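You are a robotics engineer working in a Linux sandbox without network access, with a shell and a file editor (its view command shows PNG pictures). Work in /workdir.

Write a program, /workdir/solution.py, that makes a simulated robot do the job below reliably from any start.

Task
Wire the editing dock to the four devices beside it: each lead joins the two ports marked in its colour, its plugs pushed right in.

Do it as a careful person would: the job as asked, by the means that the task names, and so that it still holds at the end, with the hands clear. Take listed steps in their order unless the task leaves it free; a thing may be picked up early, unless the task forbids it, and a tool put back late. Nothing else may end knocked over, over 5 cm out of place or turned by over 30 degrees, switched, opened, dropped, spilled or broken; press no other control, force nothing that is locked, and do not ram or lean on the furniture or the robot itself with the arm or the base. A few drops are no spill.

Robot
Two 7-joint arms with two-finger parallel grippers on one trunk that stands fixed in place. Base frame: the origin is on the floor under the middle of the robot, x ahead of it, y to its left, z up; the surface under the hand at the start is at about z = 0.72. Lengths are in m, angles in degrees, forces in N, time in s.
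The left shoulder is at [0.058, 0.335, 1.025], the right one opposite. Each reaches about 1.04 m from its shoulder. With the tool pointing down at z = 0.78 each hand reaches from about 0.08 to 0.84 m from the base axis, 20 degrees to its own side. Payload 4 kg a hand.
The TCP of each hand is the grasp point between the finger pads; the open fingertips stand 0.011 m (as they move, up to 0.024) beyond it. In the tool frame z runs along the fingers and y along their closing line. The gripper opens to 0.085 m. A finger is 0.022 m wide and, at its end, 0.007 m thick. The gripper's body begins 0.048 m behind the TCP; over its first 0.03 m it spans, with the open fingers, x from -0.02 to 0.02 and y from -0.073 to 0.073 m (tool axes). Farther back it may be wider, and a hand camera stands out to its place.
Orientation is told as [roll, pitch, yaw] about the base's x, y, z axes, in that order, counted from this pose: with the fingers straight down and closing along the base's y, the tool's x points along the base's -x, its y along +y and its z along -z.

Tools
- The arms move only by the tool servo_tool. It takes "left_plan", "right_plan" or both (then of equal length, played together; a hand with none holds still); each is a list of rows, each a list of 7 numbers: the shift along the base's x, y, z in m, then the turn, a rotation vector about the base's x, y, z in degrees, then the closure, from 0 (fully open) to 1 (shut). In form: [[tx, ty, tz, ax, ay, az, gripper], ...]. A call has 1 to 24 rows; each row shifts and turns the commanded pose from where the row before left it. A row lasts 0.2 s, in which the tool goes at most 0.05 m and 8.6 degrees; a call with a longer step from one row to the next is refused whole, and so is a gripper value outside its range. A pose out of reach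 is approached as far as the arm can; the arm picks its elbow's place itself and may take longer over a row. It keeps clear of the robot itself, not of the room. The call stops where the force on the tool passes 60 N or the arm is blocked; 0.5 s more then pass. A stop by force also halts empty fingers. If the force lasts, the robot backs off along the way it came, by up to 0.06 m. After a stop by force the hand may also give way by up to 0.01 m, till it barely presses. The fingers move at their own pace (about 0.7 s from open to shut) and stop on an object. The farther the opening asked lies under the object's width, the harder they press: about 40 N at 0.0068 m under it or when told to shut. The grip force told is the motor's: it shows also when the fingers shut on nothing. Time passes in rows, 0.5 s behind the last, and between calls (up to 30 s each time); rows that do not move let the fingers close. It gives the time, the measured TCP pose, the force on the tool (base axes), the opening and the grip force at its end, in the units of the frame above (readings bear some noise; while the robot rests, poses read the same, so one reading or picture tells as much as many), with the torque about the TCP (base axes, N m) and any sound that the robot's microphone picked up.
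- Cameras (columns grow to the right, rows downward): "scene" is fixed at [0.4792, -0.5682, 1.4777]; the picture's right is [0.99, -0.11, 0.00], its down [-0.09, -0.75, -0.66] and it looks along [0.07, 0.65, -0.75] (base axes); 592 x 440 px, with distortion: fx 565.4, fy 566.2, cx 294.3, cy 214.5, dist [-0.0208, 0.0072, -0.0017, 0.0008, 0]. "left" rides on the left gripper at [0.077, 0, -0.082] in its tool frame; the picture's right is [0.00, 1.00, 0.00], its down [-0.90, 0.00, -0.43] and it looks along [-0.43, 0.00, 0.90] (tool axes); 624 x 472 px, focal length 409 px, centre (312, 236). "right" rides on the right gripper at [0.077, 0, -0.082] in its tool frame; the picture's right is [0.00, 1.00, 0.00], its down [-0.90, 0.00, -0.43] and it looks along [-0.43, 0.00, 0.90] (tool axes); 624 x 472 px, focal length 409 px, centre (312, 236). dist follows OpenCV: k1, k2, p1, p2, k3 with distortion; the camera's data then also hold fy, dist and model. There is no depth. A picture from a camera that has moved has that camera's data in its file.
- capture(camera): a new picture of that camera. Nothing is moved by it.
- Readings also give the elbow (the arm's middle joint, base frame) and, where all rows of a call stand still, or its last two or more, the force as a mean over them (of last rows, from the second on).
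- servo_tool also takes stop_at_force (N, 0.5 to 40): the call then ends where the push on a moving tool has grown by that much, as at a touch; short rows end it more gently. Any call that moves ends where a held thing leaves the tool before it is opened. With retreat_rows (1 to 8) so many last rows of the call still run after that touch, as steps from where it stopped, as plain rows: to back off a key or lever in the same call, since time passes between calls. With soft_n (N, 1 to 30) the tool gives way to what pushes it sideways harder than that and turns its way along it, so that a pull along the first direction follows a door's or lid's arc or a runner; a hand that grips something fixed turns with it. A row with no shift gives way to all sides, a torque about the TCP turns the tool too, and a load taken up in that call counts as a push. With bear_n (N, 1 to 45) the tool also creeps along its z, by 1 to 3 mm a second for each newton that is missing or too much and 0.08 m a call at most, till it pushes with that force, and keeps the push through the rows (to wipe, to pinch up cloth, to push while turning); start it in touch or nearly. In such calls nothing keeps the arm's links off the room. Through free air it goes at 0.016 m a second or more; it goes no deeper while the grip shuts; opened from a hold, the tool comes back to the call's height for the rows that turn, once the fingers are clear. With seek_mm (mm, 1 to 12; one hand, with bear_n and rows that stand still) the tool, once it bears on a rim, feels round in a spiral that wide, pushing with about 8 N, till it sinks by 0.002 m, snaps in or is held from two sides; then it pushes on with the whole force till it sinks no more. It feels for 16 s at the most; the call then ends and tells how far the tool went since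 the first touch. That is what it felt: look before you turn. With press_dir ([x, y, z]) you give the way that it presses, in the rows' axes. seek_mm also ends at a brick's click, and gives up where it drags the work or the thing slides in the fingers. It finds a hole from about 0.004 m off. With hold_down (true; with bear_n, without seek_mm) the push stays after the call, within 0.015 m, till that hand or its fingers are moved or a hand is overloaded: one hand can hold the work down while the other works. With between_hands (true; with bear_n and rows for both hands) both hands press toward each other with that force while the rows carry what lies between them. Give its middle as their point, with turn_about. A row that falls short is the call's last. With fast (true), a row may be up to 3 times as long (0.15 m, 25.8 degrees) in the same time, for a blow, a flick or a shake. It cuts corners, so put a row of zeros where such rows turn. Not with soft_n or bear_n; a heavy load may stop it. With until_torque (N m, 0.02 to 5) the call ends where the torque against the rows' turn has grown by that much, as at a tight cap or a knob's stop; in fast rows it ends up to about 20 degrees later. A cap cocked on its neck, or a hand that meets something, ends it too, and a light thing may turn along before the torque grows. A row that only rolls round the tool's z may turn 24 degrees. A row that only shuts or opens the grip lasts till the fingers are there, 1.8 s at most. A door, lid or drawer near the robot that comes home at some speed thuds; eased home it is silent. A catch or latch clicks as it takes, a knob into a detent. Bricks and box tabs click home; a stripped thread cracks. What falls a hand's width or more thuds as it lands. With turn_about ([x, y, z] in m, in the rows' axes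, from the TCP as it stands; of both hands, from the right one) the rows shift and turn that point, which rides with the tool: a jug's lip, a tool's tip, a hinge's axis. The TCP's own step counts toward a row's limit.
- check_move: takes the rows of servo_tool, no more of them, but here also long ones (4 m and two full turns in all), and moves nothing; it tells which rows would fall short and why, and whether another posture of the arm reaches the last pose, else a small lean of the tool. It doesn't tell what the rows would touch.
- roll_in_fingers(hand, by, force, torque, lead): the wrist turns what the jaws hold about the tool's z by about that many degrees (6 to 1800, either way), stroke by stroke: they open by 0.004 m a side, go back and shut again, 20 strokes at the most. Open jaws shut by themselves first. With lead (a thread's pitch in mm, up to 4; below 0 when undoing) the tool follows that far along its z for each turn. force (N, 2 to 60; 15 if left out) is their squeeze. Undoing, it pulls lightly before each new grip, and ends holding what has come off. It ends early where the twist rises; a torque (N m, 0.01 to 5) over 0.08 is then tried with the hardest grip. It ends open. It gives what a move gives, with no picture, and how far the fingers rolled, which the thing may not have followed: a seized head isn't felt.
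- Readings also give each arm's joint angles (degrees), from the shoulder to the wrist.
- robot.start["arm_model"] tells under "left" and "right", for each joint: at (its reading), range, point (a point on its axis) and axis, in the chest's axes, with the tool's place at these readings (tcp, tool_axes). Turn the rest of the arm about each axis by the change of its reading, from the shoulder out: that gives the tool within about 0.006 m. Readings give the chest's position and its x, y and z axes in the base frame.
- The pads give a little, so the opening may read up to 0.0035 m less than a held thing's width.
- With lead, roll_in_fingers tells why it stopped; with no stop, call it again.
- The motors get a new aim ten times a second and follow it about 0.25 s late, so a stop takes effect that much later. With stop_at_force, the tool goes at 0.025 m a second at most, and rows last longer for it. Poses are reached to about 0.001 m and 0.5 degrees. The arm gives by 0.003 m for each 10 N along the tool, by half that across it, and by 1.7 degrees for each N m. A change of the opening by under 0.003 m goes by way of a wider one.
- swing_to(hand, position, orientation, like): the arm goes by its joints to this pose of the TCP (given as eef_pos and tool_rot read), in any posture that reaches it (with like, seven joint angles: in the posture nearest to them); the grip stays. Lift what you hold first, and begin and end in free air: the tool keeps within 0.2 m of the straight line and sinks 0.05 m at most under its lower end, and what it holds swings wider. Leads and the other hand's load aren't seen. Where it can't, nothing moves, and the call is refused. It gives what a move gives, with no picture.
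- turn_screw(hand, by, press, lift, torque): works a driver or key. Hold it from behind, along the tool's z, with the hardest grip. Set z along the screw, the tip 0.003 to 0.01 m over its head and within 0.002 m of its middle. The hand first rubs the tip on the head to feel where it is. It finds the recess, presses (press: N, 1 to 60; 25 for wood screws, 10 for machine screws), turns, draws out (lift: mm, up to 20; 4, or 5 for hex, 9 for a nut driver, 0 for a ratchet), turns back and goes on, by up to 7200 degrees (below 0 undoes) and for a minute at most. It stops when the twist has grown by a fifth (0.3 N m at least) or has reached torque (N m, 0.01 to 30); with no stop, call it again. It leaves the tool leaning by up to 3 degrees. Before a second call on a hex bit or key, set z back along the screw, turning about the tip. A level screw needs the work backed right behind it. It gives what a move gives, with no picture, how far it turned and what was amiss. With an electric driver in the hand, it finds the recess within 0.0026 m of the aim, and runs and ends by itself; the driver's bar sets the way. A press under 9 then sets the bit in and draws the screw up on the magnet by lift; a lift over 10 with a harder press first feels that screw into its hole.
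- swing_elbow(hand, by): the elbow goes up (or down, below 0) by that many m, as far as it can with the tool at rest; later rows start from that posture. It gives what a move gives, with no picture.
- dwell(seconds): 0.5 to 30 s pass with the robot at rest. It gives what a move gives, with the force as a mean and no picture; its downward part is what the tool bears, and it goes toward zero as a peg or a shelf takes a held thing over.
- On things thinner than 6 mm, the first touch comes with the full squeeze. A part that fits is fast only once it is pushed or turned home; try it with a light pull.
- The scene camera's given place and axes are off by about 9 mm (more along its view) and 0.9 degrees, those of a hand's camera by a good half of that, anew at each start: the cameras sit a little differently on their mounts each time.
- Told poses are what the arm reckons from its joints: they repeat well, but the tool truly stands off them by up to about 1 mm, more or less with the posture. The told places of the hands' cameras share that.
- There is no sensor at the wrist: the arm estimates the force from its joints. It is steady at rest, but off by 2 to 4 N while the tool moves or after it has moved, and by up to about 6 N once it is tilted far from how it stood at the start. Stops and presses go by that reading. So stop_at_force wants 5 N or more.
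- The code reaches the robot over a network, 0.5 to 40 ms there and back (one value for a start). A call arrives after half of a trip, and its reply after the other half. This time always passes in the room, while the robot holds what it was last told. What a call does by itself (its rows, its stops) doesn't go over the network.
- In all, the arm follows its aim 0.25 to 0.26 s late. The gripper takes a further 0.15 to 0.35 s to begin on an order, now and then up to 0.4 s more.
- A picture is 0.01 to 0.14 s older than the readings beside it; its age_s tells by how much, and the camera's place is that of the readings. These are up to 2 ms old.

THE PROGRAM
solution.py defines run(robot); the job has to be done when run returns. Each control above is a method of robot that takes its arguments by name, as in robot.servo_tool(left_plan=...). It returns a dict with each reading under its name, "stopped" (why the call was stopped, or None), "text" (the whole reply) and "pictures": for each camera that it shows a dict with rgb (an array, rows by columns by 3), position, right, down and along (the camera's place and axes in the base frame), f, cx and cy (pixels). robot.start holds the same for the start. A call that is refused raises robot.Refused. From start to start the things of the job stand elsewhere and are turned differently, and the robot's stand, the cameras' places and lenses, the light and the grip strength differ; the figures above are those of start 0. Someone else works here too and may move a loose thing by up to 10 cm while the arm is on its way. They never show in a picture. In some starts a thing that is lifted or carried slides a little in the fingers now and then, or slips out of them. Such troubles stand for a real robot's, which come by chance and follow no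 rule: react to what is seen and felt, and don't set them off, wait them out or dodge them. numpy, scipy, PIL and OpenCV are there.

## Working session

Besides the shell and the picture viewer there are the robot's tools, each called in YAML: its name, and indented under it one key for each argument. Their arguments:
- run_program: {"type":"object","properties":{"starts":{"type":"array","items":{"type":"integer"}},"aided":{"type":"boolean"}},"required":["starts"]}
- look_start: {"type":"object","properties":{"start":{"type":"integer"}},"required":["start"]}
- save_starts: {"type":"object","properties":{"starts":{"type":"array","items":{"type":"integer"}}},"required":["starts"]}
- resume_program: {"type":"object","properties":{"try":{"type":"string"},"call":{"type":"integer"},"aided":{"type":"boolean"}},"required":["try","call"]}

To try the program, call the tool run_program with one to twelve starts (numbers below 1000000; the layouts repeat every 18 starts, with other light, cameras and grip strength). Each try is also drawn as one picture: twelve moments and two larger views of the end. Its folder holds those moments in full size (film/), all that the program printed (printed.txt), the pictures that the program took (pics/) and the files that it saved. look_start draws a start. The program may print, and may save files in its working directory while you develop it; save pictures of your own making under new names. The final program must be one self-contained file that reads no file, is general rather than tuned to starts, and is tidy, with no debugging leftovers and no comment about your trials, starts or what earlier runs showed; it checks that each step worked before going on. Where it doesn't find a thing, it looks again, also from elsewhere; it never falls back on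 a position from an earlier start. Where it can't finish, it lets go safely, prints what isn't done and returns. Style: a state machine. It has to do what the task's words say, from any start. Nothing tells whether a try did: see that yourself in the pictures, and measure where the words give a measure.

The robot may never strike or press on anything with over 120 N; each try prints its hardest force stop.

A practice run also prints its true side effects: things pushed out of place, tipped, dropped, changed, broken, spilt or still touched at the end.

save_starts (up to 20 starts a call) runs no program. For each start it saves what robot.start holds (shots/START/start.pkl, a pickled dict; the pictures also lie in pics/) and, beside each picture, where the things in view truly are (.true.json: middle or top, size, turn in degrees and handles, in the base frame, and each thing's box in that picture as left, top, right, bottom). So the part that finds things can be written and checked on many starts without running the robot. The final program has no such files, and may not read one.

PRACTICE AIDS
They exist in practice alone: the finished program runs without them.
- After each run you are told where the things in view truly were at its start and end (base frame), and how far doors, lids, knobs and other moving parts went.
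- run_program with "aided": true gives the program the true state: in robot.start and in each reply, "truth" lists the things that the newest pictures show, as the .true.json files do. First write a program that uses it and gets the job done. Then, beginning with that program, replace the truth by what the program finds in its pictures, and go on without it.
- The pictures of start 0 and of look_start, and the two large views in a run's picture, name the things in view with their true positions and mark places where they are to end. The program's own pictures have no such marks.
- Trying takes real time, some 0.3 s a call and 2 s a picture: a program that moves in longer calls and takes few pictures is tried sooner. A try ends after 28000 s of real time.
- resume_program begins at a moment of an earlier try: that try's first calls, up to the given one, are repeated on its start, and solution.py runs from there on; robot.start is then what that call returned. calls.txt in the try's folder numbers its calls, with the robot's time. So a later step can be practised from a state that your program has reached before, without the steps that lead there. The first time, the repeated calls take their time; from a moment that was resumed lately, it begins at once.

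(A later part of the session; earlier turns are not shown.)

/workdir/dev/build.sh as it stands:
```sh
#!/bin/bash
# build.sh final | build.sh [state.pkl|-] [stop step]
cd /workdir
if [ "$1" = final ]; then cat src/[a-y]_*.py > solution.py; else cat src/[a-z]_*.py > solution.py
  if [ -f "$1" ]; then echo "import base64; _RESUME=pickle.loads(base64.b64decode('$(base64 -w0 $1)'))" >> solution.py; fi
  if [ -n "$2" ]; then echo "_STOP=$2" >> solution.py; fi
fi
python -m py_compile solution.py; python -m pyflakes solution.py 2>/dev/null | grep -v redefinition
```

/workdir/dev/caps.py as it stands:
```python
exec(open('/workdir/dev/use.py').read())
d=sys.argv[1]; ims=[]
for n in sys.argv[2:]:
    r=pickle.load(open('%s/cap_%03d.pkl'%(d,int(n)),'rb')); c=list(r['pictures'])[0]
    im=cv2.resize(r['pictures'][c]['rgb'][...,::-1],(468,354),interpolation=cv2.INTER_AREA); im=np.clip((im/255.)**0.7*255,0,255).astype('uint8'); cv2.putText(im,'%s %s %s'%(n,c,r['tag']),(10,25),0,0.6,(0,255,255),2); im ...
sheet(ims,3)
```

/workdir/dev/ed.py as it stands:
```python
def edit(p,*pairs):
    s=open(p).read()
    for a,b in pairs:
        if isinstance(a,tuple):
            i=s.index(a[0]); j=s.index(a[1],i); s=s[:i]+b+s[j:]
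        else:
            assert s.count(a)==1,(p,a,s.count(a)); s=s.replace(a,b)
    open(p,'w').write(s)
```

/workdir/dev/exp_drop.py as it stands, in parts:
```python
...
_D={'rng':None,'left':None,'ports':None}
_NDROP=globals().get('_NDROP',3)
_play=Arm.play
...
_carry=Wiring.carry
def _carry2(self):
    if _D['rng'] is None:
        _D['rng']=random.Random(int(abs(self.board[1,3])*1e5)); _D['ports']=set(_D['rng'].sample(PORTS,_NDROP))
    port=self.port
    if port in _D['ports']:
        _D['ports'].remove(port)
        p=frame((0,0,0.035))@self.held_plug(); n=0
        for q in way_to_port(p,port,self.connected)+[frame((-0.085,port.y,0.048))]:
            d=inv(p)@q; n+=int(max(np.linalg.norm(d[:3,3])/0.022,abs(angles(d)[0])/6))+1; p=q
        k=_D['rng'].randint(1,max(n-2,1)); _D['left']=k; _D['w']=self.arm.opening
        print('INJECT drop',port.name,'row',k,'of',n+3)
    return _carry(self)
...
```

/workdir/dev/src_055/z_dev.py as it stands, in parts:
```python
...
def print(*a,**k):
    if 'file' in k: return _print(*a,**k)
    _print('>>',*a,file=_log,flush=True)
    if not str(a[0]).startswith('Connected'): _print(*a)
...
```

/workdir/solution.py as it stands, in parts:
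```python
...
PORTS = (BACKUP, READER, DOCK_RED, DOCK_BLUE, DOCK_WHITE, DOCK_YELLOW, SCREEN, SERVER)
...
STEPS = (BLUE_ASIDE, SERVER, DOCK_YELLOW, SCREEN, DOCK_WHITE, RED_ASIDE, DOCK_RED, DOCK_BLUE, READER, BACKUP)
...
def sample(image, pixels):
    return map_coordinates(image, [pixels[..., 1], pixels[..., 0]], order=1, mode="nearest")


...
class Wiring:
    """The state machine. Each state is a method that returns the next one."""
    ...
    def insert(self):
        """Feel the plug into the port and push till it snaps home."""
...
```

run_program:
  starts: [8102,8105,8103,8117]

```text
start 8102: the program ran to its end; ended at 491 s after 335 calls; force stops 0; side effects: none; picture: runs/057_start8102/film.png
truly, at the start (base frame, m): red lead middle [0.643, -0.02, 0.733]; red plug middle [0.643, -0.241, 0.736], turned -180.0 degrees; red plug middle [0.642, 0.198, 0.735], turned 0.0 degrees; blue lead middle [0.571, -0.02, 0.733]; blue plug middle [0.571, -0.241, 0.736], turned -180.0 degrees; blue plug middle [0.57, 0.198, 0.735], turned 0.0 degrees; white lead middle [0.679, -0.081, 0.734]; white plug middle [0.679, 0.138, 0.736], turned 0.0 degrees; white plug middle [0.679, -0.299, 0.736], turned -180.0 degrees; yellow lead middle [0.607, -0.081, 0.734]; yellow plug middle [0.607, 0.141, 0.737], turned 0.0 degrees; yellow plug middle [0.607, -0.304, 0.737], turned -180.0 degrees; dock board middle [0.685, -0.051, 0.788], turned -90.0 degrees
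truly, at the end (base frame, m): red lead middle [0.602, 0.125, 0.745]; red plug middle [0.709, 0.02, 0.763], turned -90.0 degrees; red plug middle [0.709, 0.224, 0.762], turned -90.0 degrees; blue lead middle [0.597, 0.049, 0.747]; blue plug middle [0.709, -0.028, 0.763], turned -90.0 degrees; blue plug middle [0.709, 0.117, 0.763], turned -90.0 degrees; white lead middle [0.596, -0.143, 0.745]; white plug middle [0.708, -0.075, 0.763], turned -90.0 degrees; white plug middle [0.709, -0.223, 0.763], turned -90.0 degrees; yellow lead middle [0.605, -0.226, 0.747]; yellow plug middle [0.713, -0.121, 0.763], turned -90.0 degrees; yellow plug middle [0.713, -0.334, 0.763], turned -90.0 degrees
All four leads are connected.

start 8105: the program ran to its end; ended at 432 s after 313 calls; force stops 0; side effects: none; picture: runs/057_start8105/film.png
truly, at the start (base frame, m): red lead middle [0.427, 0.453, 0.733]; red plug middle [0.584, 0.298, 0.736], turned -135.0 degrees; red plug middle [0.273, 0.607, 0.735], turned 45.0 degrees; blue lead middle [0.377, 0.402, 0.733]; blue plug middle [0.533, 0.247, 0.736], turned -135.0 degrees; blue plug middle [0.222, 0.556, 0.735], turned 45.0 degrees; white lead middle [0.496, 0.436, 0.734]; white plug middle [0.341, 0.59, 0.736], turned 45.0 degrees; white plug middle [0.651, 0.282, 0.736], turned -135.0 degrees; yellow lead middle [0.445, 0.385, 0.734]; yellow plug middle [0.287, 0.542, 0.737], turned 45.0 degrees; yellow plug middle [0.603, 0.228, 0.737], turned -135.0 degrees; dock board middle [0.479, 0.461, 0.788], turned -45.0 degrees
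truly, at the end (base frame, m): red lead middle [0.297, 0.526, 0.746]; red plug middle [0.446, 0.529, 0.763], turned -45.0 degrees; red plug middle [0.301, 0.672, 0.763], turned -45.0 degrees; blue lead middle [0.346, 0.47, 0.746]; blue plug middle [0.48, 0.495, 0.763], turned -45.0 degrees; blue plug middle [0.377, 0.597, 0.762], turned -45.0 degrees; white lead middle [0.481, 0.334, 0.745]; white plug middle [0.512, 0.461, 0.763], turned -45.0 degrees; white plug middle [0.618, 0.357, 0.763], turned -44.0 degrees; yellow lead middle [0.546, 0.281, 0.747]; yellow plug middle [0.548, 0.431, 0.763], turned -45.0 degrees; yellow plug middle [0.699, 0.281, 0.763], turned -45.0 degrees; dock board middle [0.479, 0.461, 0.788], turned -45.0 degrees
All four leads are connected.

start 8103: the program ran to its end; ended at 467 s after 333 calls; force stops 0; side effects: none; picture: runs/057_start8103/film.png
truly, at the start (base frame, m): red lead middle [0.634, 0.065, 0.733]; red plug middle [0.644, -0.155, 0.736], turned -177.0 degrees; red plug middle [0.624, 0.283, 0.735], turned 3.0 degrees; blue lead middle [0.562, 0.062, 0.733]; blue plug middle [0.572, -0.158, 0.736], turned -177.0 degrees; blue plug middle [0.552, 0.28, 0.735], turned 3.0 degrees; white lead middle [0.672, 0.006, 0.734]; white plug middle [0.663, 0.224, 0.736], turned 3.0 degrees; white plug middle [0.682, -0.212, 0.736], turned -177.0 degrees; yellow lead middle [0.601, 0.003, 0.734]; yellow plug middle [0.59, 0.225, 0.737], turned 3.0 degrees; yellow plug middle [0.611, -0.219, 0.737], turned -177.0 degrees; dock board middle [0.677, 0.036, 0.788], turned -87.0 degrees
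truly, at the end (base frame, m): red lead middle [0.587, 0.208, 0.746]; red plug middle [0.698, 0.108, 0.763], turned -88.0 degrees; blue lead middle [0.585, 0.133, 0.746]; blue plug middle [0.701, 0.061, 0.763], turned -87.0 degrees; blue plug middle [0.694, 0.205, 0.763], turned -88.0 degrees; white lead middle [0.592, -0.059, 0.745]; white plug middle [0.702, 0.014, 0.763], turned -87.0 degrees; white plug middle [0.708, -0.134, 0.763], turned -87.0 degrees; yellow lead middle [0.604, -0.142, 0.747]; yellow plug middle [0.708, -0.033, 0.763], turned -87.0 degrees; yellow plug middle [0.717, -0.245, 0.763], turned -87.0 degrees
All four leads are connected.

start 8117: the program ran to its end; ended at 489 s after 335 calls; force stops 0; side effects: none; picture: runs/057_start8117/film.png
truly, at the start (base frame, m): red lead middle [0.636, -0.044, 0.733]; red plug middle [0.625, -0.264, 0.736], turned 177.0 degrees; red plug middle [0.647, 0.174, 0.735], turned -3.0 degrees; blue lead middle [0.564, -0.04, 0.733]; blue plug middle [0.553, -0.261, 0.736], turned 177.0 degrees; blue plug middle [0.575, 0.178, 0.735], turned -3.0 degrees; white lead middle [0.669, -0.107, 0.734]; white plug middle [0.68, 0.112, 0.736], turned -3.0 degrees; white plug middle [0.658, -0.325, 0.736], turned 177.0 degrees; yellow lead middle [0.597, -0.103, 0.734]; yellow plug middle [0.608, 0.119, 0.737], turned -3.0 degrees; yellow plug middle [0.586, -0.325, 0.737], turned 177.0 degrees; dock board middle [0.677, -0.077, 0.788], turned -93.0 degrees
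truly, at the end (base frame, m): red lead middle [0.603, 0.102, 0.745]; red plug middle [0.705, -0.008, 0.763], turned -93.0 degrees; red plug middle [0.714, 0.196, 0.762], turned -93.0 degrees; blue lead middle [0.594, 0.028, 0.746]; blue plug middle [0.702, -0.055, 0.763], turned -93.0 degrees; blue plug middle [0.709, 0.089, 0.762], turned -93.0 degrees; white lead middle [0.583, -0.164, 0.745]; white plug middle [0.699, -0.101, 0.763], turned -93.0 degrees; white plug middle [0.691, -0.25, 0.763], turned -92.0 degrees; yellow lead middle [0.587, -0.247, 0.747]; yellow plug middle [0.701, -0.149, 0.763], turned -93.0 degrees; yellow plug middle [0.69, -0.361, 0.763], turned -93.0 degrees
All four leads are connected.
```

```bash
cd /workdir; cat > dev/where.py <<'E'
import sys,re
# per run: where each plug lay, and how it was taken
for d in sys.argv[1:]:
    print('##',d); name=None
    for l in open(d+'/log.txt'):
        if l.startswith('====='): name=l[6:].strip(); pic=None
        if l.startswith('   pic') and name and pic is None: pic=l.split()[1]
        m=re.search(r'fit .* 2 seen (\S+) at (\[.*?\]) (\[.*?\])',l)
        if m: at='%s %s %s'%(m[1],[round(float(v)) for v in m[2][1:-1].split()],[round(float(v)) for v in m[3][1:-1].split()])
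        if l.startswith('take'):
            w=l.split(); print('  %-26s p%-3s %s %s s%s a%s t%s r%s'%(name,pic,at,w[1][0],w[5],w[7],w[9],w[11]))
        if l.startswith('>>') and 'Connected' not in l: print('     ',l.strip()[:110])
E
python dev/where.py runs/057*
```

```text
## runs/057_start8102
  place aside (blue) try 1   p16  0.84 [-155, 264, 5] [91, -2, 4] l s0 a0 t15 r0
  picture server try 1       p19  1.00 [-118, -265, 7] [-90, -2, 0] r s-0 a-0 t15 r0
  dock (yellow) try 1        p24  0.97 [-125, 99, 7] [82, -2, -1] r s0 a-0 t15 r-0
  preview screen try 1       p29  1.00 [-46, -265, 7] [-89, -1, 0] r s0 a-24 t15 r14
  dock (white) try 1         p34  0.99 [-45, 209, 5] [87, -1, 1] l s-0 a8 t15 r-5
  place aside (red) try 1    p39  1.00 [-83, 265, 5] [90, -1, -1] l s0 a0 t15 r0
  dock (red) try 1           p42  0.98 [-98, 10, 4] [-85, -1, 0] l s0 a-0 t15 r0
  dock (blue) try 1          p47  0.94 [-154, 0, 5] [-88, -2, 3] l s0 a0 t15 r0
  card reader try 1          p52  0.84 [-160, 402, -6] [88, -11, 2] l s0 a0 t6 r-0
  backup unit try 1          p57  0.90 [-119, 456, -6] [81, -5, 4] l s0 a0 t12 r0
      >> All four leads are connected.
## runs/057_start8103
  place aside (blue) try 1   p16  0.87 [-154, 264, 6] [91, -2, 1] l s-0 a0 t15 r0
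  picture server try 1       p19  1.00 [-118, -265, 7] [-90, -2, 0] r s0 a0 t15 r0
  dock (yellow) try 1        p24  0.99 [-124, 98, 8] [81, -1, 0] l s-0 a0 t15 r0
  preview screen try 1       p29  0.97 [-46, -265, 6] [-90, 0, 0] r s0 a-32 t15 r14
  dock (white) try 1         p34  1.00 [-44, 208, 6] [83, -1, 0] l s-0 a8 t15 r-5
  place aside (red) try 1    p39  1.00 [-82, 265, 5] [90, -1, 0] l s0 a0 t15 r0
  dock (red) try 1           p42  1.00 [-102, 11, 6] [-86, -1, 0] l s0 a-0 t15 r0
  dock (blue) try 1          p47  1.00 [-153, 0, 5] [-88, -1, 0] l s-0 a0 t15 r0
  card reader try 1          p52  0.83 [-159, 404, -6] [89, -11, 2] l s0 a0 t6 r0
  backup unit try 1          p57  0.99 [-118, 456, -6] [80, -4, 0] l s-0 a0 t13 r0
      >> All four leads are connected.
## runs/057_start8105
  place aside (blue) try 1   p9   0.97 [-154, 264, 6] [91, -2, 4] l s-0 a0 t15 r0
  picture server try 1       p12  1.00 [-118, -265, 6] [-90, -2, 0] l s0 a0 t15 r0
  dock (yellow) try 1        p17  0.97 [-124, 98, 7] [81, -1, -1] l s0 a0 t15 r0
  preview screen try 1       p22  0.97 [-46, -266, 5] [-89, -1, 0] l s0 a-24 t15 r14
  dock (white) try 1         p27  0.99 [-43, 207, 5] [82, -1, -1] l s-0 a8 t15 r-5
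  place aside (red) try 1    p32  1.00 [-82, 266, 4] [90, 0, 0] l s0 a0 t15 r0
  dock (red) try 1           p35  1.00 [-98, 8, 5] [-85, -1, 0] l s0 a0 t15 r-0
  dock (blue) try 1          p40  1.00 [-154, 2, 5] [-88, -1, 1] l s-0 a0 t15 r0
  card reader try 1          p45  0.84 [-162, 403, -6] [90, -10, 2] l s0 a0 t7 r0
  backup unit try 1          p50  0.97 [-120, 458, -6] [82, -4, 0] l s0 a0 t13 r0
      >> All four leads are connected.
## runs/057_start8117
  place aside (blue) try 1   p16  0.84 [-155, 265, 5] [90, -1, 2] l s0 a0 t15 r0
  picture server try 1       p19  1.00 [-118, -266, 6] [-90, 0, 0] r s0 a0 t15 r0
  dock (yellow) try 1        p24  0.97 [-123, 99, 7] [80, -1, -1] r s-0 a-0 t15 r0
  preview screen try 1       p29  0.94 [-46, -265, 6] [-90, -1, 0] r s0 a-32 t15 r14
  dock (white) try 1         p34  0.99 [-43, 207, 6] [82, 0, -1] r s0 a8 t15 r-5
  place aside (red) try 1    p39  1.00 [-82, 265, 4] [90, -1, -1] l s-0 a0 t15 r-0
  dock (red) try 1           p42  1.00 [-101, 11, 5] [-86, -1, 0] l s0 a0 t15 r-0
  dock (blue) try 1          p47  1.00 [-153, -1, 5] [-88, -1, 1] l s0 a0 t15 r0
  card reader try 1          p52  0.84 [-160, 404, -7] [89, -10, -2] l s-0 a-0 t7 r-0
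  backup unit try 1          p57  1.00 [-118, 456, -6] [80, -5, 0] l s-0 a0 t12 r0
      >> All four leads are connected.
```

```bash
cd /workdir; python dev/caps.py runs/057_start8103 34 39 42 47 52 55 57 60 63
```

```text
(no output)
```

View /workdir/view/a.png

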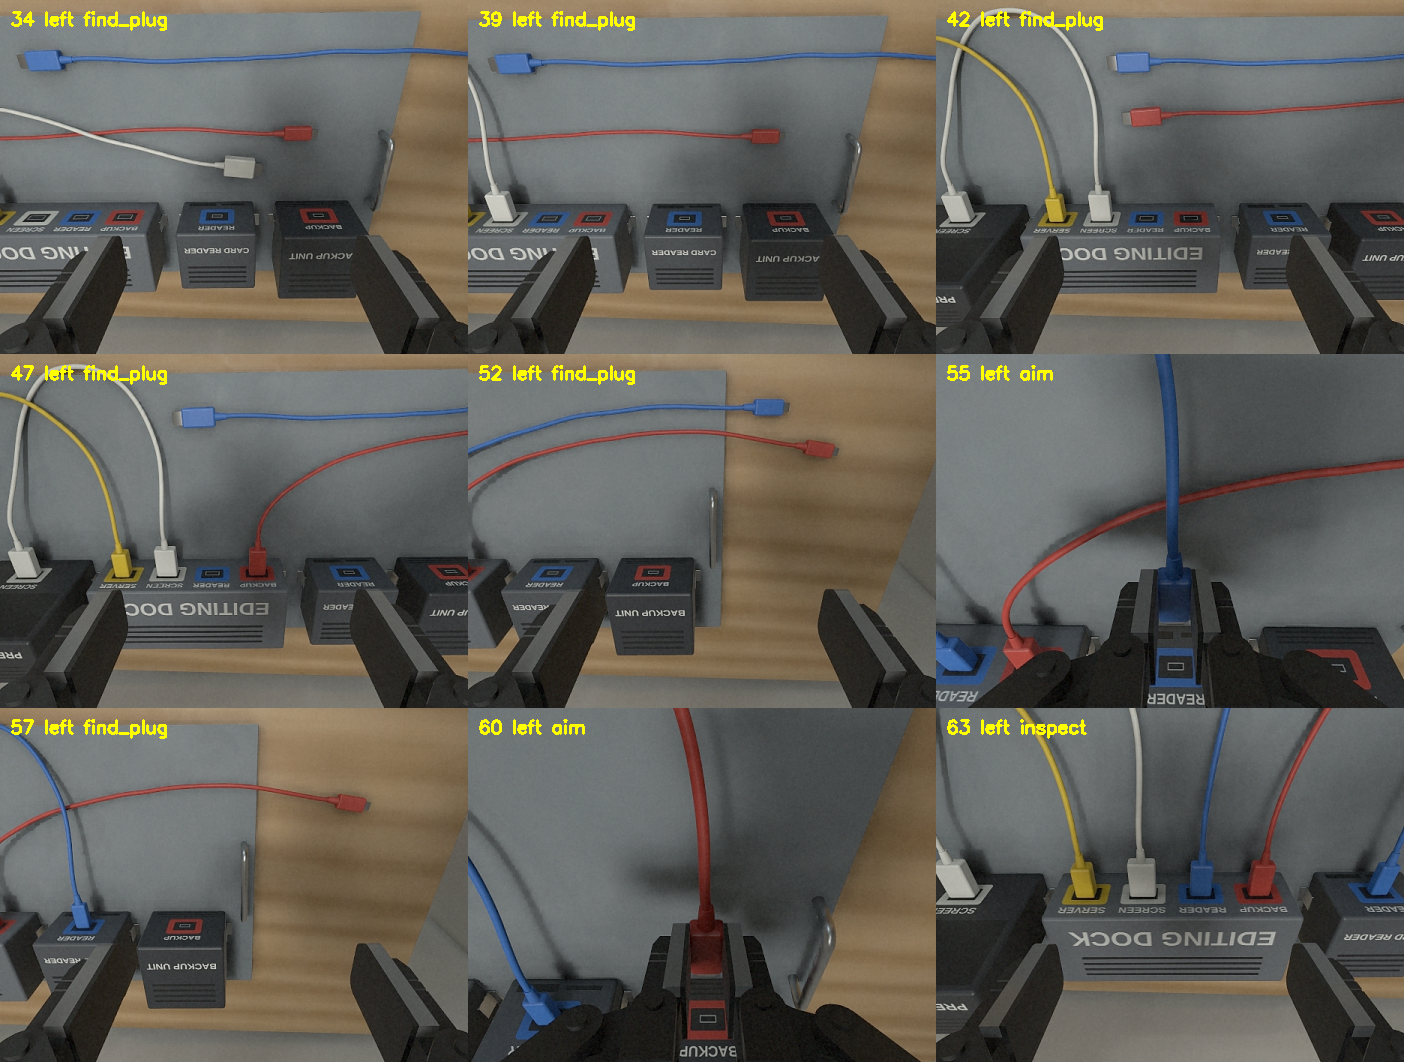

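```bash
cd /workdir; cp -r src dev/src_057; bash dev/build.sh final; cp solution.py dev/final_057.py; python - <<'E'
import sys; sys.path.insert(0,'dev')
from ed import edit
edit('dev/exp_drop.py',
("""def _carry2(self):
    if _D['rng'] is None:
        _D['rng']=random.Random(int(abs(self.board[1,3])*1e5)); _D['ports']=set(_D['rng'].sample(PORTS,_NDROP))
    port=self.port
""","""def _pick(self):
    if _D['rng'] is None:
        _D['rng']=random.Random(int(abs(self.board[1,3])*1e5)); _D['ports']=set(_D['rng'].sample(STEPS,_NDROP))
_aside=Wiring.put_aside
def _aside2(self):
    _pick(self)
    if self.port in _D['ports']:
        _D['ports'].remove(self.port); k=_D['rng'].randint(1,15); _D['left']=k; _D['w']=self.arm.opening
        print('INJECT drop',self.port.name,'row',k,'of 20')
    nxt=_aside(self); _D['left']=None; return nxt
_aside2.__name__='put_aside'
Wiring.put_aside=_aside2
def _carry2(self):
    _pick(self)
    port=self.port
"""),("globals().get('_NDROP',3)","4\nMAX_TRIES=6"))
E
bash dev/build.sh; cat dev/exp_drop.py >> solution.py; python -m py_compile solution.py
```

```text
(no output)
```

run_program:
  starts: [8100,8101,8102,8103,8104,8105,8106,8107,8108,8109,8110,8111]

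```text
start 8100: the program ran to its end; ended at 586 s after 415 calls; force stops 0; side effects: none; picture: runs/058_start8100/film.png
truly, at the start (base frame, m): red lead middle [0.64, 0.059, 0.733]; red plug middle [0.652, -0.162, 0.736], turned -177.0 degrees; red plug middle [0.628, 0.277, 0.735], turned 3.0 degrees; blue lead middle [0.568, 0.055, 0.733]; blue plug middle [0.58, -0.165, 0.736], turned -177.0 degrees; blue plug middle [0.556, 0.273, 0.735], turned 3.0 degrees; white lead middle [0.679, 0.0, 0.734]; white plug middle [0.667, 0.218, 0.736], turned 3.0 degrees; white plug middle [0.691, -0.219, 0.736], turned -177.0 degrees; yellow lead middle [0.607, -0.004, 0.734]; yellow plug middle [0.595, 0.218, 0.737], turned 3.0 degrees; yellow plug middle [0.62, -0.226, 0.737], turned -177.0 degrees; dock board middle [0.684, 0.03, 0.788], turned -87.0 degrees
truly, at the end (base frame, m): red lead middle [0.592, 0.201, 0.745]; red plug middle [0.704, 0.101, 0.762], turned -87.0 degrees; red plug middle [0.693, 0.306, 0.762], turned -87.0 degrees; blue lead middle [0.591, 0.125, 0.746]; blue plug middle [0.707, 0.055, 0.763], turned -87.0 degrees; blue plug middle [0.699, 0.199, 0.763], turned -87.0 degrees; white lead middle [0.6, -0.068, 0.745]; white plug middle [0.709, 0.008, 0.763], turned -87.0 degrees; white plug middle [0.717, -0.14, 0.763], turned -87.0 degrees; yellow lead middle [0.612, -0.148, 0.747]; yellow plug middle [0.715, -0.039, 0.763], turned -87.0 degrees; yellow plug middle [0.726, -0.251, 0.763], turned -87.0 degrees
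INJECT drop picture server row 8 of 18
INJECT drop preview screen row 5 of 18
INJECT drop dock (white) row 8 of 19
INJECT drop dock (blue) row 6 of 18
All four leads are connected.

start 8101: the program ran to its end; ended at 538 s after 381 calls; force stops 0; side effects: none; picture: runs/058_start8101/film.png
truly, at the start (base frame, m): red lead middle [0.409, 0.47, 0.733]; red plug middle [0.567, 0.316, 0.736], turned -134.0 degrees; red plug middle [0.253, 0.622, 0.735], turned 46.0 degrees; blue lead middle [0.359, 0.418, 0.733]; blue plug middle [0.517, 0.265, 0.736], turned -134.0 degrees; blue plug middle [0.202, 0.57, 0.735], turned 46.0 degrees; white lead middle [0.478, 0.453, 0.734]; white plug middle [0.321, 0.605, 0.736], turned 46.0 degrees; white plug middle [0.635, 0.301, 0.736], turned -134.0 degrees; yellow lead middle [0.428, 0.402, 0.734]; yellow plug middle [0.268, 0.557, 0.737], turned 46.0 degrees; yellow plug middle [0.588, 0.247, 0.737], turned -134.0 degrees; dock board middle [0.461, 0.478, 0.788], turned -44.0 degrees
truly, at the end (base frame, m): red lead middle [0.278, 0.542, 0.746]; red plug middle [0.427, 0.545, 0.763], turned -44.0 degrees; red plug middle [0.28, 0.688, 0.763], turned -44.0 degrees; blue lead middle [0.328, 0.485, 0.746]; blue plug middle [0.461, 0.512, 0.762], turned -44.0 degrees; blue plug middle [0.357, 0.613, 0.763], turned -44.0 degrees; white lead middle [0.465, 0.351, 0.745]; white plug middle [0.494, 0.479, 0.763], turned -44.0 degrees; white plug middle [0.601, 0.375, 0.763], turned -44.0 degrees; yellow lead middle [0.53, 0.299, 0.747]; yellow plug middle [0.531, 0.449, 0.763], turned -44.0 degrees; yellow plug middle [0.683, 0.301, 0.763], turned -44.0 degrees; dock board middle [0.461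, 0.479, 0.788], turned -44.0 degrees
INJECT drop place aside (blue) row 5 of 20
INJECT drop preview screen row 12 of 19
INJECT drop dock (white) row 3 of 18
INJECT drop backup unit row 3 of 20
All four leads are connected.

start 8102: the program ran to its end; ended at 579 s after 410 calls; force stops 0; side effects: none; picture: runs/058_start8102/film.png
truly, at the start (base frame, m): red lead middle [0.643, -0.02, 0.733]; red plug middle [0.643, -0.241, 0.736], turned -180.0 degrees; red plug middle [0.642, 0.198, 0.735], turned 0.0 degrees; blue lead middle [0.571, -0.02, 0.733]; blue plug middle [0.571, -0.241, 0.736], turned -180.0 degrees; blue plug middle [0.57, 0.198, 0.735], turned 0.0 degrees; white lead middle [0.679, -0.081, 0.734]; white plug middle [0.679, 0.138, 0.736], turned 0.0 degrees; white plug middle [0.679, -0.299, 0.736], turned -180.0 degrees; yellow lead middle [0.607, -0.081, 0.734]; yellow plug middle [0.607, 0.141, 0.737], turned 0.0 degrees; yellow plug middle [0.607, -0.304, 0.737], turned -180.0 degrees; dock board middle [0.685, -0.051, 0.788], turned -90.0 degrees
truly, at the end (base frame, m): red lead middle [0.602, 0.124, 0.746]; red plug middle [0.709, 0.019, 0.763], turned -90.0 degrees; red plug middle [0.709, 0.224, 0.763], turned -90.0 degrees; blue lead middle [0.597, 0.049, 0.747]; blue plug middle [0.709, -0.028, 0.763], turned -90.0 degrees; blue plug middle [0.709, 0.117, 0.763], turned -90.0 degrees; white lead middle [0.596, -0.143, 0.746]; white plug middle [0.708, -0.074, 0.763], turned -91.0 degrees; white plug middle [0.709, -0.223, 0.763], turned -90.0 degrees; yellow lead middle [0.605, -0.226, 0.747]; yellow plug middle [0.713, -0.121, 0.763], turned -90.0 degrees; yellow plug middle [0.713, -0.334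, 0.763], turned -90.0 degrees
INJECT drop place aside (blue) row 7 of 20
INJECT drop picture server row 1 of 18
INJECT drop dock (white) row 2 of 19
INJECT drop backup unit row 14 of 20
All four leads are connected.

start 8103: the program ran to its end; ended at 593 s after 412 calls; force stops 0; side effects: none; picture: runs/058_start8103/film.png
truly, at the start (base frame, m): red lead middle [0.634, 0.065, 0.733]; red plug middle [0.644, -0.155, 0.736], turned -177.0 degrees; red plug middle [0.624, 0.283, 0.735], turned 3.0 degrees; blue lead middle [0.562, 0.062, 0.733]; blue plug middle [0.572, -0.158, 0.736], turned -177.0 degrees; blue plug middle [0.552, 0.28, 0.735], turned 3.0 degrees; white lead middle [0.672, 0.006, 0.734]; white plug middle [0.663, 0.224, 0.736], turned 3.0 degrees; white plug middle [0.682, -0.212, 0.736], turned -177.0 degrees; yellow lead middle [0.601, 0.003, 0.734]; yellow plug middle [0.59, 0.225, 0.737], turned 3.0 degrees; yellow plug middle [0.611, -0.219, 0.737], turned -177.0 degrees; dock board middle [0.677, 0.036, 0.788], turned -87.0 degrees
truly, at the end (base frame, m): red lead middle [0.587, 0.208, 0.746]; red plug middle [0.698, 0.108, 0.762], turned -88.0 degrees; blue lead middle [0.585, 0.133, 0.746]; blue plug middle [0.701, 0.061, 0.763], turned -87.0 degrees; blue plug middle [0.694, 0.205, 0.763], turned -87.0 degrees; white lead middle [0.592, -0.059, 0.745]; white plug middle [0.702, 0.014, 0.763], turned -87.0 degrees; white plug middle [0.708, -0.134, 0.763], turned -87.0 degrees; yellow lead middle [0.604, -0.142, 0.747]; yellow plug middle [0.708, -0.033, 0.763], turned -87.0 degrees; yellow plug middle [0.717, -0.245, 0.763], turned -87.0 degrees
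INJECT drop place aside (blue) row 2 of 20
INJECT drop dock (yellow) row 8 of 18
INJECT drop preview screen row 7 of 18
INJECT drop dock (white) row 2 of 19
All four leads are connected.

start 8104: the program ran to its end; ended at 581 s after 409 calls; force stops 0; side effects: none; picture: runs/058_start8104/film.png
truly, at the start (base frame, m): red lead middle [0.646, 0.086, 0.733]; red plug middle [0.636, -0.134, 0.736], turned 177.0 degrees; red plug middle [0.656, 0.304, 0.735], turned -3.0 degrees; blue lead middle [0.574, 0.09, 0.733]; blue plug middle [0.564, -0.131, 0.736], turned 177.0 degrees; blue plug middle [0.584, 0.308, 0.735], turned -3.0 degrees; white lead middle [0.679, 0.024, 0.734]; white plug middle [0.689, 0.242, 0.736], turned -3.0 degrees; white plug middle [0.669, -0.195, 0.736], turned 177.0 degrees; yellow lead middle [0.607, 0.027, 0.734]; yellow plug middle [0.617, 0.249, 0.737], turned -3.0 degrees; yellow plug middle [0.597, -0.195, 0.737], turned 177.0 degrees; dock board middle [0.686, 0.053, 0.788], turned -93.0 degrees
truly, at the end (base frame, m): red lead middle [0.613, 0.233, 0.745]; red plug middle [0.714, 0.122, 0.763], turned -93.0 degrees; red plug middle [0.723, 0.327, 0.762], turned -93.0 degrees; blue lead middle [0.603, 0.158, 0.746]; blue plug middle [0.712, 0.075, 0.762], turned -92.0 degrees; blue plug middle [0.718, 0.22, 0.762], turned -93.0 degrees; white lead middle [0.593, -0.035, 0.745]; white plug middle [0.709, 0.029, 0.763], turned -93.0 degrees; white plug middle [0.702, -0.12, 0.763], turned -92.0 degrees; yellow lead middle [0.598, -0.117, 0.747]; yellow plug middle [0.711, -0.018, 0.763], turned -93.0 degrees; yellow plug middle [0.701, -0.231, 0.763], turned -93.0 degrees
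INJECT drop picture server row 1 of 18
INJECT drop preview screen row 5 of 18
INJECT drop dock (white) row 13 of 19
INJECT drop place aside (red) row 6 of 20
All four leads are connected.

start 8105: the program ran to its end; ended at 529 s after 385 calls; force stops 0; side effects: none; picture: runs/058_start8105/film.png
truly, at the start (base frame, m): red lead middle [0.427, 0.453, 0.733]; red plug middle [0.584, 0.298, 0.736], turned -135.0 degrees; red plug middle [0.273, 0.607, 0.735], turned 45.0 degrees; blue lead middle [0.377, 0.402, 0.733]; blue plug middle [0.533, 0.247, 0.736], turned -135.0 degrees; blue plug middle [0.222, 0.556, 0.735], turned 45.0 degrees; white lead middle [0.496, 0.436, 0.734]; white plug middle [0.341, 0.59, 0.736], turned 45.0 degrees; white plug middle [0.651, 0.282, 0.736], turned -135.0 degrees; yellow lead middle [0.445, 0.385, 0.734]; yellow plug middle [0.287, 0.542, 0.737], turned 45.0 degrees; yellow plug middle [0.603, 0.228, 0.737], turned -135.0 degrees; dock board middle [0.479, 0.461, 0.788], turned -45.0 degrees
truly, at the end (base frame, m): red lead middle [0.296, 0.527, 0.746]; red plug middle [0.446, 0.528, 0.763], turned -45.0 degrees; red plug middle [0.301, 0.672, 0.763], turned -45.0 degrees; blue lead middle [0.346, 0.47, 0.747]; blue plug middle [0.48, 0.495, 0.763], turned -45.0 degrees; blue plug middle [0.377, 0.597, 0.763], turned -46.0 degrees; white lead middle [0.482, 0.334, 0.745]; white plug middle [0.512, 0.462, 0.763], turned -45.0 degrees; white plug middle [0.618, 0.357, 0.763], turned -45.0 degrees; yellow lead middle [0.546, 0.281, 0.747]; yellow plug middle [0.549, 0.431, 0.763], turned -45.0 degrees; yellow plug middle [0.699, 0.282, 0.763], turned -45.0 degrees; dock board middle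 [0.479, 0.461, 0.788], turned -45.0 degrees
INJECT drop place aside (blue) row 8 of 20
INJECT drop picture server row 11 of 18
INJECT drop preview screen row 5 of 18
INJECT drop place aside (red) row 1 of 20
All four leads are connected.

start 8106: the program ran to its end; ended at 572 s after 406 calls; force stops 0; side effects: none; picture: runs/058_start8106/film.png
truly, at the start (base frame, m): red lead middle [0.627, -0.002, 0.733]; red plug middle [0.636, -0.223, 0.736], turned -178.0 degrees; red plug middle [0.618, 0.216, 0.735], turned 2.0 degrees; blue lead middle [0.555, -0.005, 0.733]; blue plug middle [0.564, -0.226, 0.736], turned -178.0 degrees; blue plug middle [0.547, 0.213, 0.735], turned 2.0 degrees; white lead middle [0.666, -0.062, 0.734]; white plug middle [0.657, 0.156, 0.736], turned 2.0 degrees; white plug middle [0.674, -0.28, 0.736], turned -178.0 degrees; yellow lead middle [0.594, -0.065, 0.734]; yellow plug middle [0.585, 0.158, 0.737], turned 2.0 degrees; yellow plug middle [0.602, -0.287, 0.737], turned -178.0 degrees; dock board middle [0.67, -0.032, 0.788], turned -88.0 degrees
truly, at the end (base frame, m): red lead middle [0.581, 0.14, 0.747]; red plug middle [0.692, 0.04, 0.763], turned -88.0 degrees; red plug middle [0.684, 0.244, 0.763], turned -88.0 degrees; blue lead middle [0.579, 0.065, 0.746]; blue plug middle [0.694, -0.007, 0.763], turned -88.0 degrees; blue plug middle [0.688, 0.137, 0.763], turned -88.0 degrees; white lead middle [0.585, -0.127, 0.745]; white plug middle [0.695, -0.054, 0.763], turned -88.0 degrees; white plug middle [0.701, -0.202, 0.763], turned -88.0 degrees; yellow lead middle [0.597, -0.209, 0.747]; yellow plug middle [0.701, -0.101, 0.763], turned -88.0 degrees; yellow plug middle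 [0.709, -0.313, 0.763], turned -88.0 degrees
INJECT drop place aside (blue) row 9 of 20
INJECT drop place aside (red) row 9 of 20
INJECT drop dock (red) row 8 of 18
INJECT drop dock (blue) row 7 of 18
All four leads are connected.

start 8107: the program ran to its end; ended at 602 s after 421 calls; force stops 0; side effects: none; picture: runs/058_start8107/film.png
truly, at the start (base frame, m): red lead middle [0.644, 0.058, 0.733]; red plug middle [0.635, -0.162, 0.736], turned 178.0 degrees; red plug middle [0.654, 0.276, 0.735], turned -2.0 degrees; blue lead middle [0.573, 0.061, 0.733]; blue plug middle [0.563, -0.159, 0.736], turned 178.0 degrees; blue plug middle [0.582, 0.279, 0.735], turned -2.0 degrees; white lead middle [0.678, -0.004, 0.734]; white plug middle [0.687, 0.214, 0.736], turned -2.0 degrees; white plug middle [0.669, -0.222, 0.736], turned 178.0 degrees; yellow lead middle [0.606, -0.001, 0.734]; yellow plug middle [0.615, 0.221, 0.737], turned -2.0 degrees; yellow plug middle [0.597, -0.223, 0.737], turned 178.0 degrees; dock board middle [0.685, 0.026, 0.788], turned -92.0 degrees
truly, at the end (base frame, m): red lead middle [0.61, 0.204, 0.746]; red plug middle [0.713, 0.095, 0.763], turned -92.0 degrees; red plug middle [0.721, 0.299, 0.763], turned -92.0 degrees; blue lead middle [0.602, 0.132, 0.746]; blue plug middle [0.71, 0.048, 0.762], turned -92.0 degrees; blue plug middle [0.716, 0.194, 0.763], turned -96.0 degrees; white lead middle [0.593, -0.062, 0.745]; white plug middle [0.708, 0.001, 0.763], turned -92.0 degrees; white plug middle [0.701, -0.147, 0.763], turned -92.0 degrees; yellow lead middle [0.597, -0.146, 0.747]; yellow plug middle [0.71, -0.046, 0.763], turned -92.0 degrees; yellow plug middle [0.701,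 -0.258, 0.763], turned -92.0 degrees
INJECT drop dock (white) row 2 of 19
INJECT drop dock (red) row 13 of 18
INJECT drop card reader row 10 of 20
INJECT drop backup unit row 15 of 20
All four leads are connected.

start 8108: the program ran to its end; ended at 572 s after 416 calls; force stops 0; side effects: none; picture: runs/058_start8108/film.png
truly, at the start (base frame, m): red lead middle [0.631, -0.015, 0.733]; red plug middle [0.636, -0.235, 0.736], turned -179.0 degrees; red plug middle [0.626, 0.203, 0.735], turned 1.0 degrees; blue lead middle [0.559, -0.016, 0.733]; blue plug middle [0.564, -0.237, 0.736], turned -179.0 degrees; blue plug middle [0.554, 0.202, 0.735], turned 1.0 degrees; white lead middle [0.668, -0.075, 0.734]; white plug middle [0.663, 0.143, 0.736], turned 1.0 degrees; white plug middle [0.673, -0.293, 0.736], turned -179.0 degrees; yellow lead middle [0.596, -0.077, 0.734]; yellow plug middle [0.591, 0.146, 0.737], turned 1.0 degrees; yellow plug middle [0.601, -0.299, 0.737], turned -179.0 degrees; dock board middle [0.674, -0.045, 0.788], turned -89.0 degrees
truly, at the end (base frame, m): red lead middle [0.588, 0.129, 0.746]; red plug middle [0.697, 0.026, 0.763], turned -89.0 degrees; red plug middle [0.692, 0.231, 0.762], turned -89.0 degrees; blue lead middle [0.584, 0.053, 0.747]; blue plug middle [0.698, -0.021, 0.763], turned -88.0 degrees; blue plug middle [0.694, 0.124, 0.763], turned -89.0 degrees; white lead middle [0.587, -0.138, 0.745]; white plug middle [0.698, -0.068, 0.763], turned -89.0 degrees; white plug middle [0.701, -0.216, 0.762], turned -88.0 degrees; yellow lead middle [0.597, -0.221, 0.747]; yellow plug middle [0.703, -0.115, 0.763], turned -89.0 degrees; yellow plug middle [0.707, -0.327, 0.763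], turned -89.0 degrees
INJECT drop picture server row 1 of 18
INJECT drop dock (yellow) row 5 of 17
INJECT drop dock (white) row 7 of 19
INJECT drop dock (blue) row 10 of 18
All four leads are connected.

start 8109: the program ran to its end; ended at 562 s after 409 calls; force stops 0; side effects: none; picture: runs/058_start8109/film.png
truly, at the start (base frame, m): red lead middle [0.641, 0.004, 0.733]; red plug middle [0.638, -0.216, 0.736], turned 179.0 degrees; red plug middle [0.643, 0.222, 0.735], turned -1.0 degrees; blue lead middle [0.569, 0.005, 0.733]; blue plug middle [0.566, -0.216, 0.736], turned 179.0 degrees; blue plug middle [0.571, 0.223, 0.735], turned -1.0 degrees; white lead middle [0.676, -0.057, 0.734]; white plug middle [0.678, 0.161, 0.736], turned -1.0 degrees; white plug middle [0.674, -0.276, 0.736], turned 179.0 degrees; yellow lead middle [0.604, -0.056, 0.734]; yellow plug middle [0.606, 0.166, 0.737], turned -1.0 degrees; yellow plug middle [0.602, -0.279, 0.737], turned 179.0 degrees; dock board middle [0.682, -0.027, 0.788], turned -91.0 degrees
truly, at the end (base frame, m): red lead middle [0.602, 0.148, 0.746]; red plug middle [0.707, 0.043, 0.763], turned -91.0 degrees; red plug middle [0.709, 0.247, 0.763], turned -91.0 degrees; blue lead middle [0.595, 0.074, 0.746]; blue plug middle [0.707, -0.004, 0.763], turned -90.0 degrees; blue plug middle [0.708, 0.141, 0.762], turned -91.0 degrees; white lead middle [0.607, -0.094, 0.747]; white plug middle [0.706, -0.051, 0.763], turned -91.0 degrees; white plug middle [0.704, -0.199, 0.763], turned -90.0 degrees; yellow lead middle [0.6, -0.198, 0.746]; yellow plug middle [0.709, -0.098, 0.763], turned -91.0 degrees; yellow plug middle [0.707, -0.31, 0.763], turned -91.0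 degrees
INJECT drop dock (yellow) row 7 of 18
INJECT drop preview screen row 2 of 18
INJECT drop dock (white) row 5 of 19
INJECT drop dock (red) row 5 of 18
All four leads are connected.

start 8110: the program ran to its end; ended at 583 s after 407 calls; force stops 0; side effects: none; picture: runs/058_start8110/film.png
truly, at the start (base frame, m): red lead middle [0.634, 0.057, 0.733]; red plug middle [0.64, -0.164, 0.736], turned -178.0 degrees; red plug middle [0.629, 0.275, 0.735], turned 1.0 degrees; blue lead middle [0.562, 0.055, 0.733]; blue plug middle [0.568, -0.165, 0.736], turned -178.0 degrees; blue plug middle [0.557, 0.273, 0.735], turned 1.0 degrees; white lead middle [0.672, -0.003, 0.734]; white plug middle [0.666, 0.215, 0.736], turned 2.0 degrees; white plug middle [0.678, -0.222, 0.736], turned -179.0 degrees; yellow lead middle [0.6, -0.005, 0.734]; yellow plug middle [0.594, 0.217, 0.737], turned 2.0 degrees; yellow plug middle [0.606, -0.228, 0.737], turned -178.0 degrees; dock board middle [0.677, 0.027, 0.788], turned -89.0 degrees
truly, at the end (base frame, m): red lead middle [0.59, 0.2, 0.746]; red plug middle [0.7, 0.098, 0.763], turned -89.0 degrees; red plug middle [0.694, 0.302, 0.763], turned -88.0 degrees; blue lead middle [0.587, 0.125, 0.747]; blue plug middle [0.701, 0.051, 0.763], turned -89.0 degrees; blue plug middle [0.697, 0.195, 0.763], turned -89.0 degrees; white lead middle [0.591, -0.067, 0.745]; white plug middle [0.701, 0.004, 0.762], turned -89.0 degrees; white plug middle [0.705, -0.144, 0.763], turned -88.0 degrees; yellow lead middle [0.601, -0.15, 0.747]; yellow plug middle [0.706, -0.043, 0.763], turned -88.0 degrees; yellow plug middle [0.712, -0.255, 0.763], turned -89.0 degrees
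INJECT drop place aside (blue) row 10 of 20
INJECT drop picture server row 12 of 18
INJECT drop dock (white) row 13 of 19
INJECT drop dock (red) row 10 of 18
All four leads are connected.

start 8111: the program ran to its end; ended at 562 s after 409 calls; force stops 0; side effects: none; picture: runs/058_start8111/film.png
truly, at the start (base frame, m): red lead middle [0.622, -0.016, 0.733]; red plug middle [0.622, -0.237, 0.736], turned 180.0 degrees; red plug middle [0.623, 0.202, 0.735], turned 0.0 degrees; blue lead middle [0.55, -0.016, 0.733]; blue plug middle [0.55, -0.237, 0.736], turned 180.0 degrees; blue plug middle [0.551, 0.202, 0.735], turned 0.0 degrees; white lead middle [0.658, -0.077, 0.734]; white plug middle [0.659, 0.141, 0.736], turned 0.0 degrees; white plug middle [0.658, -0.296, 0.736], turned 180.0 degrees; yellow lead middle [0.586, -0.077, 0.734]; yellow plug middle [0.587, 0.145, 0.737], turned 0.0 degrees; yellow plug middle [0.586, -0.3, 0.737], turned 180.0 degrees; dock board middle [0.664, -0.047, 0.788], turned -90.0 degrees
truly, at the end (base frame, m): red lead middle [0.582, 0.128, 0.746]; red plug middle [0.689, 0.023, 0.763], turned -90.0 degrees; red plug middle [0.689, 0.227, 0.763], turned -90.0 degrees; blue lead middle [0.577, 0.053, 0.746]; blue plug middle [0.689, -0.024, 0.763], turned -90.0 degrees; blue plug middle [0.689, 0.121, 0.763], turned -90.0 degrees; white lead middle [0.575, -0.139, 0.745]; white plug middle [0.688, -0.071, 0.763], turned -91.0 degrees; white plug middle [0.688, -0.219, 0.763], turned -90.0 degrees; yellow lead middle [0.584, -0.221, 0.747]; yellow plug middle [0.692, -0.118, 0.763], turned -90.0 degrees; yellow plug middle [0.692, -0.33, 0.763], turned -90.0 degrees
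INJECT drop place aside (red) row 12 of 20
INJECT drop dock (red) row 8 of 18
INJECT drop dock (blue) row 8 of 18
INJECT drop backup unit row 10 of 19
All four leads are connected.
```

```bash
cd /workdir; python dev/where.py runs/058* | grep -v -E "try 1 |INJECT|All four"; cat dev/depth.py; python dev/depth.py runs/058* runs/057*
```

```text
## runs/058_start8100
  picture server try 2       p23  0.98 [-102, -286, 6] [-71, -3, 0] r s0 a0 t14 r0
  preview screen try 2       p37  1.00 [-77, -260, 6] [-90, -7, -1] r s0 a0 t10 r0
  dock (white) try 2         p46  0.93 [-112, 206, 6] [84, -1, 0] l s0 a0 t15 r0
  dock (blue) try 2          p63  1.00 [-130, -2, 5] [-73, -1, 1] l s0 a0 t15 r0
## runs/058_start8101
  place aside (blue) try 2   p12  0.82 [-156, 325, 4] [91, -1, 2] l s0 a-0 t15 r0
  preview screen try 2       p29  1.00 [-93, -253, 5] [-89, -8, 0] l s0 a0 t9 r0
  dock (white) try 2         p38  0.99 [-59, 203, 6] [69, -2, 1] l s-0 a0 t15 r-0
  backup unit try 2          p65  0.95 [-140, 451, -7] [92, -6, 0] l s-0 a0 t12 r0
## runs/058_start8102
  place aside (blue) try 2   p19  0.83 [-157, 346, 6] [91, -2, 3] l s0 a0 t15 r0
  picture server try 2       p26  1.00 [-119, -267, 6] [-90, -1, 0] r s0 a0 t15 r0
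  dock (white) try 2         p45  1.00 [-48, 214, 5] [75, 0, 0] l s0 a0 t15 r0
  backup unit try 2          p72  0.96 [-102, 353, 5] [36, -2, 1] l s-0 a-0 t15 r-0
## runs/058_start8103
  place aside (blue) try 2   p19  0.84 [-157, 285, 4] [91, -1, 1] l s0 a0 t15 r-0
  dock (yellow) try 2        p31  1.00 [-129, 62, 7] [70, -8, 0] l s-0 a0 t9 r-0
  preview screen try 2       p40  1.00 [-81, -254, 7] [-84, -8, -1] r s0 a0 t9 r0
  dock (white) try 2         p49  1.00 [-49, 212, 6] [72, 0, 0] l s0 a0 t15 r0
## runs/058_start8104
  picture server try 2       p23  0.99 [-117, -267, 6] [-89, -2, 1] r s-0 a0 t14 r0
  preview screen try 2       p37  1.00 [-83, -260, 6] [-88, -8, 0] r s0 a-0 t9 r0
  dock (white) try 2         p46  0.98 [-104, 77, 6] [23, -4, 0] l s-0 a0 t13 r-0
  place aside (red) try 2    p54  0.99 [-126, 297, 5] [94, -2, 5] l s0 a-0 t15 r-0
## runs/058_start8105
  place aside (blue) try 2   p12  0.97 [-141, 361, 5] [86, -2, 4] l s0 a-0 t14 r0
  picture server try 2       p19  1.00 [-98, -300, 6] [-65, -2, 0] l s0 a0 t15 r0
  preview screen try 2       p33  1.00 [-75, -260, 5] [-88, -7, 0] l s0 a0 t10 r0
  place aside (red) try 2    p46  1.00 [-82, 267, 4] [89, -1, 0] l s0 a0 t15 r0
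## runs/058_start8106
  place aside (blue) try 2   p19  0.96 [-154, 372, 3] [91, -4, 2] l s0 a0 t13 r0
  place aside (red) try 2    p45  0.97 [-124, 346, 5] [93, -1, 0] l s0 a0 t22 r0
  dock (red) try 2           p52  1.00 [-96, 16, 4] [-69, -1, 0] l s-0 a0 t15 r0
  dock (blue) try 2          p61  1.00 [-128, -4, 6] [-71, -1, 0] l s0 a0 t15 r-0
## runs/058_start8107
  dock (white) try 2         p38  1.00 [-50, 213, 6] [74, -1, 0] l s0 a-0 t15 r0
  dock (red) try 2           p50  1.00 [-84, 33, 4] [-47, -1, 0] l s-0 a0 t15 r-0
  card reader try 2          p64  0.99 [-119, 312, 7] [48, -3, 2] l s23 a-8 t14 r5
  backup unit try 2          p73  1.00 [-100, 336, 5] [30, -1, 0] l s0 a0 t15 r0
## runs/058_start8108
  picture server try 2       p23  0.99 [-117, -265, 7] [-90, -1, 0] r s0 a0 t15 r0
  dock (yellow) try 2        p32  0.97 [-129, 82, 7] [76, -7, -1] r s-0 a0 t10 r-0
  dock (white) try 2         p46  0.95 [-103, 202, 5] [77, -1, 0] l s0 a-0 t15 r0
  dock (blue) try 2          p63  1.00 [-117, -4, 4] [-63, 0, 0] l s-0 a0 t15 r0
## runs/058_start8109
  dock (yellow) try 2        p28  0.96 [-130, 72, 7] [70, -7, -1] r s-0 a0 t10 r0
  preview screen try 2       p37  0.99 [-69, -267, 5] [-93, -1, -2] r s-0 a-8 t15 r5
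  dock (white) try 2         p46  0.99 [-94, 200, 8] [73, 1, -10] l s0 a0 t15 r-0
  dock (red) try 2           p58  1.00 [-94, 33, 5] [-78, -1, 0] l s-0 a0 t15 r0
## runs/058_start8110
  place aside (blue) try 2   p19  0.93 [-154, 381, -4] [90, -10, -3] l s0 a0 t7 r0
  picture server try 2       p26  0.97 [-87, -295, 6] [-54, -2, 0] r s-0 a-0 t15 r0
  dock (white) try 2         p45  0.98 [-103, 81, 6] [26, -3, 0] l s-0 a0 t14 r0
  dock (red) try 2           p57  1.00 [-89, 23, 4] [-62, 0, 0] l s-0 a-0 t15 r0
## runs/058_start8111
  place aside (red) try 2    p42  0.96 [-122, 397, -7] [92, -9, 0] l s-0 a-0 t8 r0
  dock (red) try 2           p49  1.00 [-92, 19, 4] [-64, -1, 0] l s0 a0 t15 r-0
  dock (blue) try 2          p58  1.00 [-123, -5, 5] [-68, 0, 1] l s0 a0 t15 r0
  backup unit try 2          p72  0.91 [-124, 395, -6] [58, -10, 2] l s-0 a-0 t7 r0
import sys,re,collections
import numpy as np
rows=collections.defaultdict(list)
for d in sys.argv[1:]:
    L=open(d+'/log.txt').read().split('\n'); state=''; first=True; went=None
    for i,l in enumerate(L):
        if l and not l.startswith((' ','>','=')): state=l.split()[0]; first=True; head=l
        m=re.search(r'first touch: (\[[^]]*\])',l)
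        if m: went=m.group(1)
        if state in('release','inspect') and l.startswith('   fit'):
            if first:
                m=re.search(r'fit (\w+) (\S+) 1 seen (\S+) at \[ *(\S+) +(\S+) +(\S+) *\]',l)
                x=float(m.group(4)); rows[(state,m.group(1),m.group(2))].append(x)
                if x<-1.0: print(d[-13:],state,m.group(1),m.group(2),x,'seen',m.group(3),went if state=='release' else '',head[head.find('plug at'):] if state=='release' else '')
            first=not first
for k in sorted(rows): print(k,len(rows[k]),np.percentile(rows[k],[0,5,25,50,75,95,100]).round(1))
('inspect', 'blue', 'USB-A') 16 [-0.9 -0.6 -0.3 -0.2 -0.1  0.   0. ]
('inspect', 'blue', 'USB-C') 16 [-0.4 -0.3 -0.3 -0.2 -0.1  0.1  0.1]
('inspect', 'red', 'USB-A') 16 [-0.5 -0.4 -0.2 -0.2 -0.2 -0.   0.1]
('inspect', 'red', 'USB-C') 16 [-0.7 -0.6 -0.4 -0.2  0.   0.1  0.2]
('inspect', 'white', 'HDMI') 32 [-0.5 -0.4 -0.3 -0.2 -0.1 -0.1  0.1]
('inspect', 'yellow', 'RJ45') 32 [-0.6 -0.4 -0.3 -0.2 -0.1  0.   0.1]
('release', 'blue', 'USB-A') 16 [-0.8 -0.6 -0.4 -0.2 -0.1  0.1  0.2]
('release', 'blue', 'USB-C') 16 [-0.4 -0.4 -0.3 -0.2  0.   0.1  0.2]
('release', 'red', 'USB-A') 16 [-0.5 -0.4 -0.2 -0.1  0.   0.2  0.2]
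('release', 'red', 'USB-C') 16 [-0.6 -0.5 -0.3 -0.2  0.   0.1  0.2]
('release', 'white', 'HDMI') 32 [-0.5 -0.3 -0.1  0.   0.1  0.2  7.2]
('release', 'yellow', 'RJ45') 32 [-0.8 -0.6 -0.3 -0.2 -0.1  0.   0.1]
```

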